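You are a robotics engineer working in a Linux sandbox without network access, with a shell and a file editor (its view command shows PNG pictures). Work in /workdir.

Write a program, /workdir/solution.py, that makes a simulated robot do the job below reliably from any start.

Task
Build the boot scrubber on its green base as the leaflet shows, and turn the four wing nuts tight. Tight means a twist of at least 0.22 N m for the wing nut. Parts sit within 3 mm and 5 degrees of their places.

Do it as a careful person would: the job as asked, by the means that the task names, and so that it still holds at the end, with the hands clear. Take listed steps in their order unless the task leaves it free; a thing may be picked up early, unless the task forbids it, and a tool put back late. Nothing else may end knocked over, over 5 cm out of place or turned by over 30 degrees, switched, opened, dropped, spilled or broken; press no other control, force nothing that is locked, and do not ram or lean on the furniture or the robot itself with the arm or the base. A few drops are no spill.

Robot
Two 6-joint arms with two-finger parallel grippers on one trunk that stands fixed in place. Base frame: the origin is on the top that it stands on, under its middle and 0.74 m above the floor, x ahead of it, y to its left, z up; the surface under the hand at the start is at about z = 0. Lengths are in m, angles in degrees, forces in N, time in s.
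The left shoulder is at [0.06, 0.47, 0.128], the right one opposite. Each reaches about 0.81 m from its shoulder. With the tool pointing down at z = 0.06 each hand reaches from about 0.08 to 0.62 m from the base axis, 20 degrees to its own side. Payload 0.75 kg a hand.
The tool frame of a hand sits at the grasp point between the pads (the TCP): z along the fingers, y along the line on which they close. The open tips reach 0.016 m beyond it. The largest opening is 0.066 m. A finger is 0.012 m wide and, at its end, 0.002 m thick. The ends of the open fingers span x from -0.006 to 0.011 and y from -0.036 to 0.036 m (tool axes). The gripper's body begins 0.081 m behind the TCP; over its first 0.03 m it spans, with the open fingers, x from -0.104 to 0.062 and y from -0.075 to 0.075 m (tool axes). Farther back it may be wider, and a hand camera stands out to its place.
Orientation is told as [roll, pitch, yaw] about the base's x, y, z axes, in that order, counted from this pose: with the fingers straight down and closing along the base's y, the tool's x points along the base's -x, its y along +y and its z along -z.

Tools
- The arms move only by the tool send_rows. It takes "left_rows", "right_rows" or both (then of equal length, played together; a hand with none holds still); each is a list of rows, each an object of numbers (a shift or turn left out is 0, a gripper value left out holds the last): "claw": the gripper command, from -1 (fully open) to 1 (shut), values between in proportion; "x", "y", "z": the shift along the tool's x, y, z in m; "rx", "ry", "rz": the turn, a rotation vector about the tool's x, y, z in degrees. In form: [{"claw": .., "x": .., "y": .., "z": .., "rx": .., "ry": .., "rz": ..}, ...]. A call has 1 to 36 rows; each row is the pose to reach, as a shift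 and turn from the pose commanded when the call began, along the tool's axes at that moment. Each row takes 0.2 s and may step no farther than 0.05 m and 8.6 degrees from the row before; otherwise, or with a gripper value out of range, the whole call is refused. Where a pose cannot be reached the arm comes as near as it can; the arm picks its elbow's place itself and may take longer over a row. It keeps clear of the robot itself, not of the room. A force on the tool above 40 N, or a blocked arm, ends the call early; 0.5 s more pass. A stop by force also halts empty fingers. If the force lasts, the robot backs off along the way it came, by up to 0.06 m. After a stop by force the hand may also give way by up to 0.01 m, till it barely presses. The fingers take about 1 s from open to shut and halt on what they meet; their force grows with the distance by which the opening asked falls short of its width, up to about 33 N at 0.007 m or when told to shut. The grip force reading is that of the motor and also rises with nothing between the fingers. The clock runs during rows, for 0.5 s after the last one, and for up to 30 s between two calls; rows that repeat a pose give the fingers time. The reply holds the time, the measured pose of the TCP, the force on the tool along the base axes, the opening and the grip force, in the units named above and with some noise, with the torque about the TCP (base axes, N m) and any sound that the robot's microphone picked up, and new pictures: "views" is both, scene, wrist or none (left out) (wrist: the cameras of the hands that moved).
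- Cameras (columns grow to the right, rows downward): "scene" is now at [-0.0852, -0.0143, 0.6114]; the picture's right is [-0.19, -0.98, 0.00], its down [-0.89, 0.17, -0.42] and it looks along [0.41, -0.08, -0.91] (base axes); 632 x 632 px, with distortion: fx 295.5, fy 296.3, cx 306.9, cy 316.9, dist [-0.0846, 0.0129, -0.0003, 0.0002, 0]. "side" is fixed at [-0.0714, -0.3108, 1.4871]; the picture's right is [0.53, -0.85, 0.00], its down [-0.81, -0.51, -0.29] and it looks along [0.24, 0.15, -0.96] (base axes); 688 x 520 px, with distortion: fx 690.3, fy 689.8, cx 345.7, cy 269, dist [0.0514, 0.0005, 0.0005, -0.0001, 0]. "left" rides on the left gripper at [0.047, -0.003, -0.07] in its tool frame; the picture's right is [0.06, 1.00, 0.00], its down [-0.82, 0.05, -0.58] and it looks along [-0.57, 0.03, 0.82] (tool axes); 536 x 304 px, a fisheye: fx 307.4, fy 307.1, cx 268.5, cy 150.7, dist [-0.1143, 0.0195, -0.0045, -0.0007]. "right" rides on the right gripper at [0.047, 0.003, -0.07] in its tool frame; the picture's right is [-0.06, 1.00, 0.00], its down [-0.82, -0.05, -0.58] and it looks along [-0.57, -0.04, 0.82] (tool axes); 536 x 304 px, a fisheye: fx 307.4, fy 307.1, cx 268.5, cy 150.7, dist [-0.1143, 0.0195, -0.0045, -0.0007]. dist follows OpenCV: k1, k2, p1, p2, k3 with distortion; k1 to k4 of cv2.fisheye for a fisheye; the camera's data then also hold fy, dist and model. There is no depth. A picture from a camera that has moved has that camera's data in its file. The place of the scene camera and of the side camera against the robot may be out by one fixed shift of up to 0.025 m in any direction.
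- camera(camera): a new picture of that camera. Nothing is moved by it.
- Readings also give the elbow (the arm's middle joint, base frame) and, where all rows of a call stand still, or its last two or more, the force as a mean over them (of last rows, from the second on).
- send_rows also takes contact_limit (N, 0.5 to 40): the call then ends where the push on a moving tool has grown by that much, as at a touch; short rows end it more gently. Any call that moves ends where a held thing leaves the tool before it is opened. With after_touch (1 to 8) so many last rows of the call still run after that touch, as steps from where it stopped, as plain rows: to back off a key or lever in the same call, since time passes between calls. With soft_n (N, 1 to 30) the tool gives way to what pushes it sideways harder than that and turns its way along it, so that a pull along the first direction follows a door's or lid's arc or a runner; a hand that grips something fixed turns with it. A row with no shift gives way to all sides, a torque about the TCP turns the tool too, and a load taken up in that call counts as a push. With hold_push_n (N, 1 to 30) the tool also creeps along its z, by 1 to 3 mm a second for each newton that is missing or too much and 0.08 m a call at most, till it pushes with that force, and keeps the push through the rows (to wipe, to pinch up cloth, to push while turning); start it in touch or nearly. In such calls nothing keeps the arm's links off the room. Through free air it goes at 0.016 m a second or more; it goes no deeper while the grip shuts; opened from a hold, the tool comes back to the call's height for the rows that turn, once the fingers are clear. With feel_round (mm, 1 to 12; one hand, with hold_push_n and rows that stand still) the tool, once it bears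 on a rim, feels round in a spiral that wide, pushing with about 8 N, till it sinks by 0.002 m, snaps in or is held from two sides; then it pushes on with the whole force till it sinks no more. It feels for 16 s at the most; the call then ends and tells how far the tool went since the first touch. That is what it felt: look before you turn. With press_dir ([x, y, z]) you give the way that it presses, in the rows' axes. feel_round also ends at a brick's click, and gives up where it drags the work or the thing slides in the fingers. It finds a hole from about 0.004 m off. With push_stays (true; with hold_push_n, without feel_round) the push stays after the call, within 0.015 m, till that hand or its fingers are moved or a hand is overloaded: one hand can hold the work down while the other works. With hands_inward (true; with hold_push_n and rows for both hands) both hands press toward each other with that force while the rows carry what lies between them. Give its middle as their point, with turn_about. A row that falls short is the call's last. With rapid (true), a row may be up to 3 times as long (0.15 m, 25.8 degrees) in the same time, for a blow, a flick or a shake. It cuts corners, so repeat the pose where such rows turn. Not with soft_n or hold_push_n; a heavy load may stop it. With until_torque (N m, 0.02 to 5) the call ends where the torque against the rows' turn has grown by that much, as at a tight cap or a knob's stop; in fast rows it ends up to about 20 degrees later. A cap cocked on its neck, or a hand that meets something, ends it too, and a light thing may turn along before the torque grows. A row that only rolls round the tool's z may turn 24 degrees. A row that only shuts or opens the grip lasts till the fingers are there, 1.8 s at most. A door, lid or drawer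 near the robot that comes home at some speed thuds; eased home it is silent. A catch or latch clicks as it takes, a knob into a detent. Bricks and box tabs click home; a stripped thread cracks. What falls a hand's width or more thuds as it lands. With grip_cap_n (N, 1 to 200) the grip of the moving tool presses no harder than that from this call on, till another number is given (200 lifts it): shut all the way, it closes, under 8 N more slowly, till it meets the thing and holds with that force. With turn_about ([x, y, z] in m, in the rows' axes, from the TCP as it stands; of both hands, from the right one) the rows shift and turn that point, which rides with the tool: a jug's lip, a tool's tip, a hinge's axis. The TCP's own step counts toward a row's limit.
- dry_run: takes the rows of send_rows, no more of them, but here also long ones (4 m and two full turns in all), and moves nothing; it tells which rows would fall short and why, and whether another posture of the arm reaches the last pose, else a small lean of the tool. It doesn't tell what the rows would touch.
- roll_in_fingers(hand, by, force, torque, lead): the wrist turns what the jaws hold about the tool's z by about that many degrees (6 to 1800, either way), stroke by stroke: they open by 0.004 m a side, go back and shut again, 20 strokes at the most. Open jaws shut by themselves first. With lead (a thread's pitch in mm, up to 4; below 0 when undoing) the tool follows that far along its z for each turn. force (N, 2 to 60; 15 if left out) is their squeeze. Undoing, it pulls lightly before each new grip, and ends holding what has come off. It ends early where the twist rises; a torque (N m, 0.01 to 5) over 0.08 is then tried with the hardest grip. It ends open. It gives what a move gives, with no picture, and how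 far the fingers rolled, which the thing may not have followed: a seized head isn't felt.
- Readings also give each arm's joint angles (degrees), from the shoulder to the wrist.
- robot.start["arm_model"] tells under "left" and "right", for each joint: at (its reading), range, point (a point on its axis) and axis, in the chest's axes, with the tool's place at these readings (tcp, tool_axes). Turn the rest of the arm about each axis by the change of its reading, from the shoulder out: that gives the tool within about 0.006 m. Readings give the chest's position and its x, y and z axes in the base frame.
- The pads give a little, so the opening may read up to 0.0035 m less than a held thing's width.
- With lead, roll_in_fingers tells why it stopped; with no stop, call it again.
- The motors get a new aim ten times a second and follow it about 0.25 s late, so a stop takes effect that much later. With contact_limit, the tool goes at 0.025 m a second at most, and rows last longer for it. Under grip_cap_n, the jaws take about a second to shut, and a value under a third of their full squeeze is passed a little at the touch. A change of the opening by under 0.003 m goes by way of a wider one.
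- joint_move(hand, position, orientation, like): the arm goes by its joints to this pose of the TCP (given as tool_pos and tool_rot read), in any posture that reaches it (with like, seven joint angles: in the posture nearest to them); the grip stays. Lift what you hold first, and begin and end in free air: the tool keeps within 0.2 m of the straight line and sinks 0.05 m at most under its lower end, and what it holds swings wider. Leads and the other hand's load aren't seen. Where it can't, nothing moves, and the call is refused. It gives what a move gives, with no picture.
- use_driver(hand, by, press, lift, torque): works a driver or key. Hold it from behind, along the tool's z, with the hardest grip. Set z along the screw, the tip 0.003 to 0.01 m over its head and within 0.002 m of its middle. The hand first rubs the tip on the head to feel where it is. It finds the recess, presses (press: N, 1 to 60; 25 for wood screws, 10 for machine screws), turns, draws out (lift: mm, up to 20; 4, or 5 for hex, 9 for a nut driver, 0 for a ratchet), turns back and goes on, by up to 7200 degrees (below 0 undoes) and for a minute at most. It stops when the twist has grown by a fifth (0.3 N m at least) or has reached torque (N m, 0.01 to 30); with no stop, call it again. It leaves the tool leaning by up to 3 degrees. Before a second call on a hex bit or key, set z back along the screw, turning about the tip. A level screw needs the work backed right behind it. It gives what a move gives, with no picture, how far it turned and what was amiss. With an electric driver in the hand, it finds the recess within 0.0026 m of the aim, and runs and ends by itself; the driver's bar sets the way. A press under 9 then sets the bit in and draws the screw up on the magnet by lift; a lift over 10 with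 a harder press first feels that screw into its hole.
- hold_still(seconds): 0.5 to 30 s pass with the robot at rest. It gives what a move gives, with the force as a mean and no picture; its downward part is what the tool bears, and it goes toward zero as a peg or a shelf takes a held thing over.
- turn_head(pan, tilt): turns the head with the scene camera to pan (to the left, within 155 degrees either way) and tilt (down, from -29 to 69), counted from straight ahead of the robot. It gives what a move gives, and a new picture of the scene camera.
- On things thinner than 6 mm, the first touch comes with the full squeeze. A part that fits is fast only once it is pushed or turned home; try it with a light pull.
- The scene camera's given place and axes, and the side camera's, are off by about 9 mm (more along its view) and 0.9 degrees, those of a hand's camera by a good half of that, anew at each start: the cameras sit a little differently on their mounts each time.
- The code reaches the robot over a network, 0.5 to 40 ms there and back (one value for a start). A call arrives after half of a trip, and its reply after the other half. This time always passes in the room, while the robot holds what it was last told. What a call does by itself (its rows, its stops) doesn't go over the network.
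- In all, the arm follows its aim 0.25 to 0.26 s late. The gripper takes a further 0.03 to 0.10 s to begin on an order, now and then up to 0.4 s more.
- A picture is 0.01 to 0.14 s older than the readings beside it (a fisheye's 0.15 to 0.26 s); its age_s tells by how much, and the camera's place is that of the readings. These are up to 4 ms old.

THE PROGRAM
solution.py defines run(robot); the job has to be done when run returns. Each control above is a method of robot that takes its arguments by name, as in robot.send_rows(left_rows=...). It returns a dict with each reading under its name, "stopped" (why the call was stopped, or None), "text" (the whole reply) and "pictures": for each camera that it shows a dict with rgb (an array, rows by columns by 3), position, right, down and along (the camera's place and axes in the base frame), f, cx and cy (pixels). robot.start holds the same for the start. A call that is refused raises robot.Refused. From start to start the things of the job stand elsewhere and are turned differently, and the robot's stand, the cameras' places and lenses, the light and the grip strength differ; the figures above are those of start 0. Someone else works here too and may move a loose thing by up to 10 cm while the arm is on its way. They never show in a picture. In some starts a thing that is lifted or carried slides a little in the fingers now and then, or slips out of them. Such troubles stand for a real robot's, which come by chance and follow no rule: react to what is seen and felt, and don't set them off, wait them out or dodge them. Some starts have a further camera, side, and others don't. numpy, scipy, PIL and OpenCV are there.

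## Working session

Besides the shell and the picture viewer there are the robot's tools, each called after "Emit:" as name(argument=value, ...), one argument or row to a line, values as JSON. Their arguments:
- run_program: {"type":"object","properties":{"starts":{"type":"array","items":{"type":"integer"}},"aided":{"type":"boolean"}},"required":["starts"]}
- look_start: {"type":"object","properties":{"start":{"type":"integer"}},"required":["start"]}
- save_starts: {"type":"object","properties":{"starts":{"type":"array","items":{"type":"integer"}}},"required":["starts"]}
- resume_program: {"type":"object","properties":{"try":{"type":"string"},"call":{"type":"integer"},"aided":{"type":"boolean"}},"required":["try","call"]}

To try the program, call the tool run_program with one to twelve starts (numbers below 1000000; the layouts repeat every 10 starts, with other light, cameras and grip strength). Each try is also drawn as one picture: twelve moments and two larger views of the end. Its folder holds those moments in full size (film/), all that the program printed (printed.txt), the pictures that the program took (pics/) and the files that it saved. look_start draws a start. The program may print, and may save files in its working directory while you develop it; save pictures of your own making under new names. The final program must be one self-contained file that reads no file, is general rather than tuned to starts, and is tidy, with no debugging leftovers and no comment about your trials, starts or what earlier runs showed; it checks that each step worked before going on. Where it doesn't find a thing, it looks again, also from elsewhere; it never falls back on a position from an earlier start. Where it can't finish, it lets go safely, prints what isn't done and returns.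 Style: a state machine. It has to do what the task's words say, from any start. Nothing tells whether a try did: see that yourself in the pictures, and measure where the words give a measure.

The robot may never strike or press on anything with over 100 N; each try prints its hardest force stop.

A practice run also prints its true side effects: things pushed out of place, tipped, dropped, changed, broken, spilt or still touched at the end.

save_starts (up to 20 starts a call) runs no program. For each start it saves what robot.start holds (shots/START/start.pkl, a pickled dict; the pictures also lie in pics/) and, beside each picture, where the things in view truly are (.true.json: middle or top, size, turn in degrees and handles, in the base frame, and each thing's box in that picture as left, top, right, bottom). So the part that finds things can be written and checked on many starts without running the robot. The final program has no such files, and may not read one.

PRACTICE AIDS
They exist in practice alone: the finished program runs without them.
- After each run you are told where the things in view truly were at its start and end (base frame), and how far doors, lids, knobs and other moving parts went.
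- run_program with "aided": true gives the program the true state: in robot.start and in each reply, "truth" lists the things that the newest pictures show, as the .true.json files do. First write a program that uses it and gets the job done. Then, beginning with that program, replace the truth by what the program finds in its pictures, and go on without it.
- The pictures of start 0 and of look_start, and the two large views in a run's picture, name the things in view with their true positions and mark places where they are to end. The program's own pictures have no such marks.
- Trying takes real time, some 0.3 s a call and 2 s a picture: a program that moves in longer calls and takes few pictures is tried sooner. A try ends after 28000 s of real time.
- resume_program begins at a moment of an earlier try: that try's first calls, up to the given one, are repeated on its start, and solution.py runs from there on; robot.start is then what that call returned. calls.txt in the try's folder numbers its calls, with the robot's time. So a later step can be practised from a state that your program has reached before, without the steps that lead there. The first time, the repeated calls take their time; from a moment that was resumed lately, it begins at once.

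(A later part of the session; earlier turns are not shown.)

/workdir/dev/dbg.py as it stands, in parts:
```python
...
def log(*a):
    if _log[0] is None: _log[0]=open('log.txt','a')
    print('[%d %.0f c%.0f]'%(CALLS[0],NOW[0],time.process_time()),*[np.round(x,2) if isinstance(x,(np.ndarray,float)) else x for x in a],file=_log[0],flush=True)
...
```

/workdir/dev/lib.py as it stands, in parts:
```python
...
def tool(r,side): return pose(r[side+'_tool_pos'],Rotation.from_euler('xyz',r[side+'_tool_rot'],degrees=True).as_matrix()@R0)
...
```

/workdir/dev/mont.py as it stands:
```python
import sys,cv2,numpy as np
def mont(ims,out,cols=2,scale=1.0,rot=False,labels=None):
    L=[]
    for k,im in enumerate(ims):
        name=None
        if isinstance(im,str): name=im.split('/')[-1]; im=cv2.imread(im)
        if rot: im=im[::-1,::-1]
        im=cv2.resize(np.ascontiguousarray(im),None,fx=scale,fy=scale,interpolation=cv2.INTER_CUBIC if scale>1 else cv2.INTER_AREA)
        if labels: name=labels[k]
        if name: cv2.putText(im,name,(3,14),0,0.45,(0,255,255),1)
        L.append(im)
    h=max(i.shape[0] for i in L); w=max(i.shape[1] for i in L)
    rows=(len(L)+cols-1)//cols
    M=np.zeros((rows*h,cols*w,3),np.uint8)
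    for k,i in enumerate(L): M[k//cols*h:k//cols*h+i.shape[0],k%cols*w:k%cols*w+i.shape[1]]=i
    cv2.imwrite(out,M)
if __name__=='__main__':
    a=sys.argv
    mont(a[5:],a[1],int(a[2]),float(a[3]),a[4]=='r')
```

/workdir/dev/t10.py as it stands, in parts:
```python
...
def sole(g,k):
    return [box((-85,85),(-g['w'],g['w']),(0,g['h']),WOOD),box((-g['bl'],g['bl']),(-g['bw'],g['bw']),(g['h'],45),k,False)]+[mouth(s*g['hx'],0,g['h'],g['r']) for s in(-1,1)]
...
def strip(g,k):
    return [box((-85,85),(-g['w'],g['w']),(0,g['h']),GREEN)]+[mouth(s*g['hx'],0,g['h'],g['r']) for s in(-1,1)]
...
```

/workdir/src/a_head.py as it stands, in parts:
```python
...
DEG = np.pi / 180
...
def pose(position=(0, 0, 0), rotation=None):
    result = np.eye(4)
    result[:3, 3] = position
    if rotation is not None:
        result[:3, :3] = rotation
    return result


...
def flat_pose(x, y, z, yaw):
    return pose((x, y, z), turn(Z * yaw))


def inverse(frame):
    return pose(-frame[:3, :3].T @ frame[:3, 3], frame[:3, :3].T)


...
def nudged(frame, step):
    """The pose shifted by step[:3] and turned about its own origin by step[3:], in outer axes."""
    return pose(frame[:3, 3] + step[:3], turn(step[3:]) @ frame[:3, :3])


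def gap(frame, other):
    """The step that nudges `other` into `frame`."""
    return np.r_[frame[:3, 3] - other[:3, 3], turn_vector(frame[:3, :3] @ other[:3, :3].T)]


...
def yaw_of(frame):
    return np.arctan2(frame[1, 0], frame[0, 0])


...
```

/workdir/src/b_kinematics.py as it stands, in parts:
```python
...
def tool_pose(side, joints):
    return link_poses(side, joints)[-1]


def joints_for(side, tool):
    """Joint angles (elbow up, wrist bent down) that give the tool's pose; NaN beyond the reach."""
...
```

```bash
cd /workdir/runs/012_start4; cat log.txt | cut -c1-260; python3 ../../dev/mont.py ../../v/m.png 1 1.0 n *grasp.jpg
```

```text
[11 25 c1]    fit sight_fingers 43/112 75/114 72/113 74/112 66/109 72/105 | -1.4 -3.7 0.2 0.5 0.4 0.4
[11 25 c1] fingers True
[17 30 c1]    fit sight_fingers 69/107 62/108 70/109 65/108 70/105 68/103 | -5.4 1.3 -3.0 -0.4 0.0 -0.1
[17 30 c1] fingers True
[19 33 c1]    fit d019_0_find_base.jpg 171/203 | -0.5 -2.4 4.4 0.2 0.9 -0.2
[19 33 c1] base True [310.53  29.59   0.  ]
[19 33 c1]    fit find_leaflet 101/165 88/169 | 5.1 -8.4 0.0 0.0 0.5 1.3
[22 43 c1]    fit d022_1_sight_base.jpg 225/245 | -9.7 -13.5 -2.9 -3.8 0.3 -0.4
[24 49 c2]    fit d024_2_sight_base.jpg 221/255 | 0.9 -4.8 -0.1 -0.4 -0.8 1.8
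[27 61 c2]    fit d027_3_sight_base.jpg 255/285 | 0.5 -0.5 -0.3 -0.3 -0.1 0.1
[29 67 c2]    fit d029_4_sight_base.jpg 273/293 | -0.2 -1.3 0.4 -0.0 -0.1 0.0
[31 71 c2]    fit d031_5_sight_base.jpg 236/271 | -0.1 1.3 1.0 -0.1 -0.1 -0.0
[33 82 c2] cal True
[36 94 c2]    fit d036_6_sight_base.jpg 194/225 | 39.0 6.5 9.0 0.9 -5.8 -0.6
[38 96 c2]    fit d038_7_sight_base.jpg 262/286 | 0.4 1.8 2.8 0.1 -0.1 -0.2
[40 101 c3]    fit d040_8_sight_base.jpg 262/299 | 1.8 -2.9 0.9 -0.3 -0.5 -0.3
[42 107 c3]    fit d042_9_sight_base.jpg 244/279 | 0.5 -1.8 1.0 -0.6 0.0 0.0
[44 109 c3]    fit d044_0_sight_base.jpg 226/266 | 0.3 -0.1 -0.5 -0.4 0.0 -0.1
[46 120 c3] cal True
[46 120 c3] rms 0.73 [321.75  43.67   0.44] -1.37
[46 120 c3] left [-1.26  0.72 -0.6   0.24 -3.65 -2.52] [-0.05 -0.16  0.09 -0.28  0.01 -0.01]
[46 120 c3]     [-59.65  11.61  74.64  -0.29  92.81   1.2 ] [ 0.11  0.21  0.02 -0.02  0.1  -0.11]
[46 120 c3]     [-61.05  38.22  29.13  13.21 114.06 105.42] [ 0.12 -0.42  0.47  0.03  0.09 -0.04]
[46 120 c3]     [ -59.32   31.17   41.06  -11.7   104.61 -119.75] [ 0.44 -0.17 -0.06 -0.05  0.16  0.07]
[46 120 c3]     [-58.48 -14.63 103.12  -0.52  80.23   3.15] [ 0.55  0.11  0.05 -0.03  0.   -0.01]
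[46 120 c3]     [-34.59  16.47  64.82 -15.23 100.89  86.35] [ 0.42  0.64 -0.48  0.02  0.06  0.01]
[46 120 c3] right [ 0.75  0.59 -0.05 -5.01  0.78 -0.53] [ 0.25 -0.2   0.06 -0.19 -0.19 -0.03]
[46 120 c3]     [ 62.51  29.2   48.85   0.02 100.99   0.66] [-0.61  0.43 -0.3  -0.08 -0.08  0.04]
[46 120 c3]     [62.18 -0.2  88.33  4.9  75.78  0.87] [ 0.08 -0.4  -0.09  0.14  0.08 -0.09]
[46 120 c3]     [ 83.75  38.17  29.67 -10.34 108.25  76.34] [ 1.16 -1.31  2.12  0.18  0.4   0.18]
[46 120 c3]     [ 42.57  14.32  68.82  18.19  87.69 -57.87] [ 0.38  0.06  1.4  -0.2  -0.02 -0.01]
[46 120 c3]     [ 39.59  34.39  36.42  20.81 105.16 -77.06] [ 0.01  0.14 -0.55 -0.02  0.04  0.01]
[49 125 c3]    fit find_leaflet 54/73 93/166 88/170 | -13.0 -12.1 0.0 0.0 -1.0 2.0
[49 125 c4] [('side br', 266, -221), ('side br', 260, -123), ('red sol', 287, 448), ('red sol', 241, 316), ('black s', 295, 384), ('black s', 113, 136), ('cover s', 339, -396), ('cover s', 341, -336), ('scraper', 634, 268), ('scraper', 446, 364), ('spacer ', 4
[51 132 c4]    fit d051_1_pinpoint.jpg 53/60 | 0.6 0.2 -0.1 0.0 -0.0 0.3
[51 132 c4] red sole brush left 0.0 True truth-est [-14.3   3.1   0.6] yaw 1.7
[52 134 c4]  settle 0.44
[53 137 c4]  down [-0.02  0.33  0.54 -0.13  0.12  0.24] [0.5, -0.4, 1.4]
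[55 138 c4]  shut 26.9 32.1 [-0.02  0.21  0.16  0.33  0.04 -0.19]
[56 138 c4]    truth-est [-14.3   3.1   0.6] yaw 1.7
[58 140 c4]  up 26.9 [-1.16  1.12 -1.13 -0.01  0.12  0.37] [0.0, 0.1, -4.3] truth-est [-15.1   3.3  -0.4] yaw 2.1
[63 154 c4]    fit d063_3_pinpoint.jpg 104/142 | 2.8 1.2 0.5 -0.1 -0.0 -0.6
[63 154 c4]    fit d063_4_pinpoint.jpg 70/172 | -2.3 -0.5 0.0 0.1 0.0 -1.0
[63 154 c4] scraper bar left 0.0 True truth-est [-15.   27.8  -0.5] yaw 2.0
[64 156 c4]  settle 0.18
[65 159 c4]  down [-0.55 -0.14 -0.04 -0.   -0.05  0.23] [0.8, -0.5, 1.6]
[67 160 c4]  shut 3.1 31.5 [-0.66 -0.35 -0.24 -0.   -0.05  0.13]
[68 160 c4]    truth-est [-15.   27.8  -0.5] yaw 2.0
[70 163 c4]  up 3.1 [-1.85 -0.61 -1.84 -0.04  0.41 -0.37] [-0.1, 0.7, -4.1] truth-est [-15.3  27.8  -0.8] yaw 1.5
[75 178 c4]    fit d075_6_pinpoint.jpg 39/40 | -2.9 -0.2 -0.5 0.0 -0.1 -4.7
[75 178 c4] spacer tube right 0.0 True truth-est [ 2.  10.8  1. ] yaw 30.7
[76 180 c4]  settle 0.58
[77 183 c4]  down [ 0.94  0.73  0.45  0.15  0.01 -0.03] [1.0, -0.5, 1.6]
[79 184 c4]  shut 20.7 31.7 [ 0.62  0.54 -0.05  0.16  0.01 -0.02]
[80 184 c4]    truth-est [2.  9.8 1. ] yaw 29.7
[82 187 c4]  up 20.7 [-0.23 -1.15  0.97 -0.25  0.17 -0.07] [-0.3, -0.4, -2.8] truth-est [ 1.3 10.1 -0.2] yaw 29.8
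[88 204 c5]    fit d088_8_pinpoint.jpg 92/140 | 3.2 0.5 -1.0 -0.0 0.2 1.1
[88 204 c5] side brush right 0.0 True truth-est [-1.5  6.1  1. ] yaw 1.8
[92 210 c5]  settle 0.67
[93 213 c5]  down [-0.31 -0.13  0.89  0.14 -0.17  0.22] [0.5, 0.8, 2.3]
[95 214 c5]  shut 33.5 31.6 [ 0.29 -0.78  0.53  0.09 -0.38 -0.06]
[96 214 c5]    truth-est [-1.5  5.1  1. ] yaw 0.8
[98 217 c5]  up 33.5 [-0.33 -0.74 -1.33  0.02  0.13 -0.28] [0.9, 0.0, -4.1] truth-est [-2.9  5.4  0.6] yaw 1.1
[103 227 c5]    fit d103_0_pinpoint.jpg 50/102 | -2.7 -0.8 -0.2 -0.0 0.0 0.9
[103 227 c5] cover strip right 0.0 True truth-est [12.3  8.4 14.2] yaw 1.5
[105 231 c5]  settle 0.51
[106 234 c5]  down [-0.36 -0.34  1.09  0.02  0.22  0.13] [0.4, -0.4, 1.5]
[108 235 c5]  shut 25.0 31.8 [-0.01 -0.35  0.27  0.12  0.02  0.16]
[109 235 c5]    truth-est [12.3  6.4 14.2] yaw 1.5
[111 237 c5]  up 25.0 [ 1.02 -0.27  0.19 -0.45  0.4  -0.06] [-0.5, -0.9, -3.8] truth-est [11.3  7.1 14.1] yaw 1.8
[116 250 c5]    fit d116_2_pinpoint.jpg 7/46 | -0.2 0.8 -0.0 -0.0 0.0 4.0
[116 250 c5] wing nut left 8.0 False truth-est [ -35.  -206.     0.5] yaw 7.0
[121 258 c5]  settle 0.92
[122 261 c5]  down [ 3.73  1.07  9.48 -0.32 -1.09  0.33] [-1.2, 0.9, 8.0]
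[124 262 c5]  shut 0.0 24.7 [ 0.31  1.11  1.42 -0.09 -0.4   0.25]
[125 262 c5]    truth-est [ -35.  -206.     0.5] yaw 7.0
[127 265 c5]  up 0.0 [ 0.05 -0.23 -1.7  -0.    0.34 -0.13] [-0.7, 0.5, -2.8] truth-est [ -34.4 -204.7  -96.5] yaw 7.4
[130 273 c5] real 232.24
```

View /workdir/v/m.png

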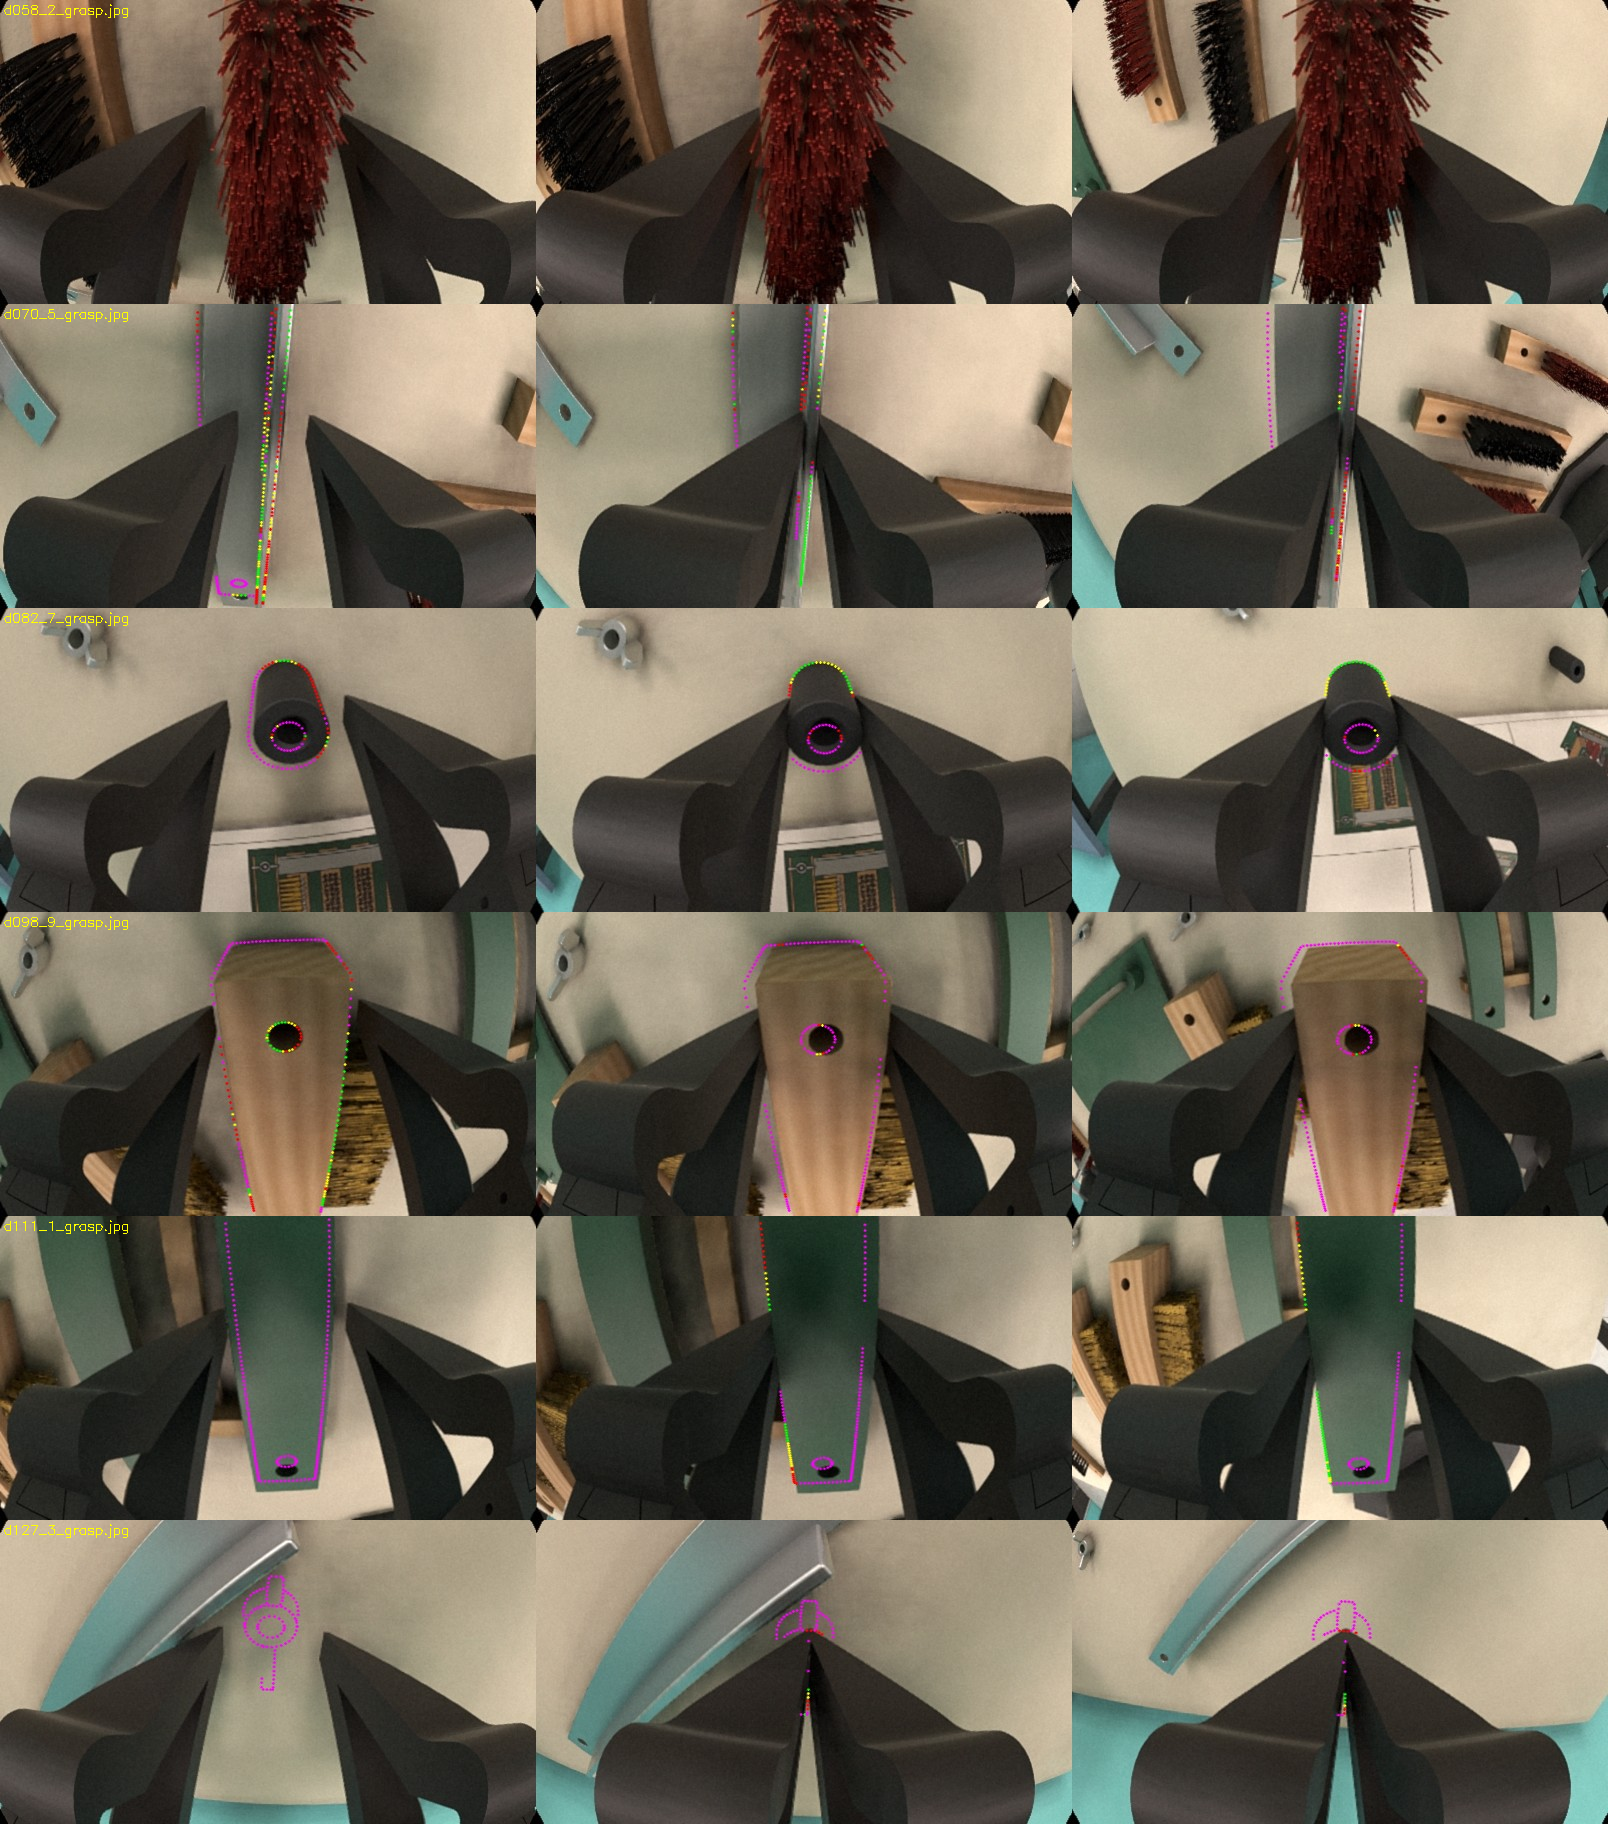

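```bash
cd /workdir/dev
cat > t21.py <<'E'
from lib import *
L=pickle.load(open('../runs/004_start4/log.pkl','rb'))
F,MOUNT,BF,g=pickle.load(open('base4b.pkl','rb'))
print(BF[:3,3],yaw_of(BF)/DEG)
S=np.array([1e3,1e3,1e3,57.3,57.3,57.3])
cal=[k for k in F if L[k][0]=='cal']; Q={k:joints_for(L[k][1],tool(L[k][4],L[k][1])) for k in F}
def model(p,k,fix):
    side=L[k][1]; o=p[3+18*(side=='left'):][:18]
    T=pose(o[12:15]/1e3*('b' in fix))@tool_pose(side,Q[k]+o[:6]*DEG)@nudged(MOUNT[side],o[6:12]/S)
    Bf=flat_pose(0.315,0.05,0,0) if 'f' in fix else flat_pose(0.315+p[0]/1e3,0.05+p[1]/1e3,0,p[2]*DEG)
    return gap(Bf@inverse(BF)@F[k],T)*S
for fix in ('','f','fb'):
    f=lambda p:np.r_[np.concatenate([model(p,k,fix)/[.5,.5,.5,.1,.1,.1] for k in cal]),p/np.r_[30,30,3,np.tile([4]*6+[2,2,2,.4,.4,.4]+[10]*6,2)]]
    s=least_squares(f,np.zeros(39)); p=s.x; E=np.array([model(p,k,fix) for k in cal])
    print(fix,len(cal),E.std(0),p[:3],np.sqrt(np.diag(np.linalg.inv(s.jac.T@s.jac)))[:9]); print(p[3:].reshape(-1,18)[:,:15])
r=L[0][4] if isinstance(L[0][4],dict) else None
st=pickle.load(open('../shots/4/start.pkl','rb')); print({k:v for k,v in st.items() if 'chest' in k}); print(st['arm_model']['left'])
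E
python3 t21.py
```

```text
[0.31  0.052 0.   ] 0.0
 36 [0.465 0.518 0.451 0.094 0.093 0.09 ] [10.196 -7.363 -0.95 ] [0.636 0.482 0.103 0.077 0.104 0.129 0.025 0.098 0.416]
[[ 0.259  0.81  -0.435 -5.068  0.98  -1.328 -1.202 -0.686  1.344 -0.148 -0.164  0.013  0.     0.    -0.   ]
 [-1.005  1.22  -1.301  0.121 -3.544 -2.934 -0.958 -0.027  1.003 -0.179 -0.256 -0.025  0.     0.     0.   ]]
f 36 [0.919 1.001 1.12  0.109 0.15  0.098] [0. 0. 0.] [30.    30.     3.     0.016  0.035  0.103  0.025  0.094  0.393]
[[ 1.527  1.218 -0.754 -5.076  0.904 -1.    -1.286 -0.367 -0.459 -0.146 -0.166  0.005  0.     0.     0.   ]
 [-1.615 -1.205  1.593  0.194 -3.964 -4.539 -0.116 -1.896  2.991 -0.174 -0.258  0.023  0.     0.     0.   ]]
fb 36 [0.437 0.497 0.435 0.094 0.092 0.088] [0. 0. 0.] [30.    30.     3.     0.165  0.129  0.157  0.025  0.182  0.428]
[[  1.118   0.642  -0.573  -5.067   1.279  -1.44   -1.089  -0.738  -0.047  -0.149  -0.162   0.013  -1.824   4.149  -3.518]
 [  0.018   0.986  -1.539   0.115  -3.07   -2.86   -0.802  -0.024  -0.478  -0.181  -0.257  -0.025 -16.899   1.606  -4.407]]
{'chest position': [-0.0001, -0.0, 0.1282], 'chest axes': [[1.0, 0.0004, 0.0], [-0.0004, 1.0, 0.0], [0.0, 0.0, 1.0]]}
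{'at': [53.33, 25.78, 0.0, 49.0, 0.01, 106.52, 52.96], 'range': [[-175.0, 175.0], [-104.0, 70.0], [0.0, 0.0], [2.0, 178.0], [-175.0, 175.0], [-105.0, 126.0], [-175.0, 175.0]], 'point': [[0.06, 0.47, -0.048], [0.06, 0.47, 0.0], [0.06, 0.47, 0.0], [0.1699, 0.3223, 0.2443], [0.2852, 0.1675, 0.2968], [0.3428, 0.0901, 0.323], [0.3414, 0.092, 0.2183]], 'axis': [[0.0, 0.0, -1.0], [0.8021, 0.5972, 0.0], [0.0, 0.0, 0.0], [0.8021, 0.5972, 0.0], [-0.5763, 0.774, -0.2624], [0.8021, 0.5972, -0.0002], [0.0138, -0.0182, 0.9997]], 'slides': [False, False, False, False, False, False, False], 'tcp': [0.3402, 0.0938, 0.1233], 'tool_axes': [[-0.9999, 0.0056, 0.0131], [0.0058, 0.9998, 0.0181], [-0.013, 0.0182, -0.9998]]}
```

```bash
cd /workdir/runs/012_start4; python3 ../../dev/mont.py ../../v/m.png 2 1.0 n *pinpoint.jpg d042*
```

```text
(no output)
```

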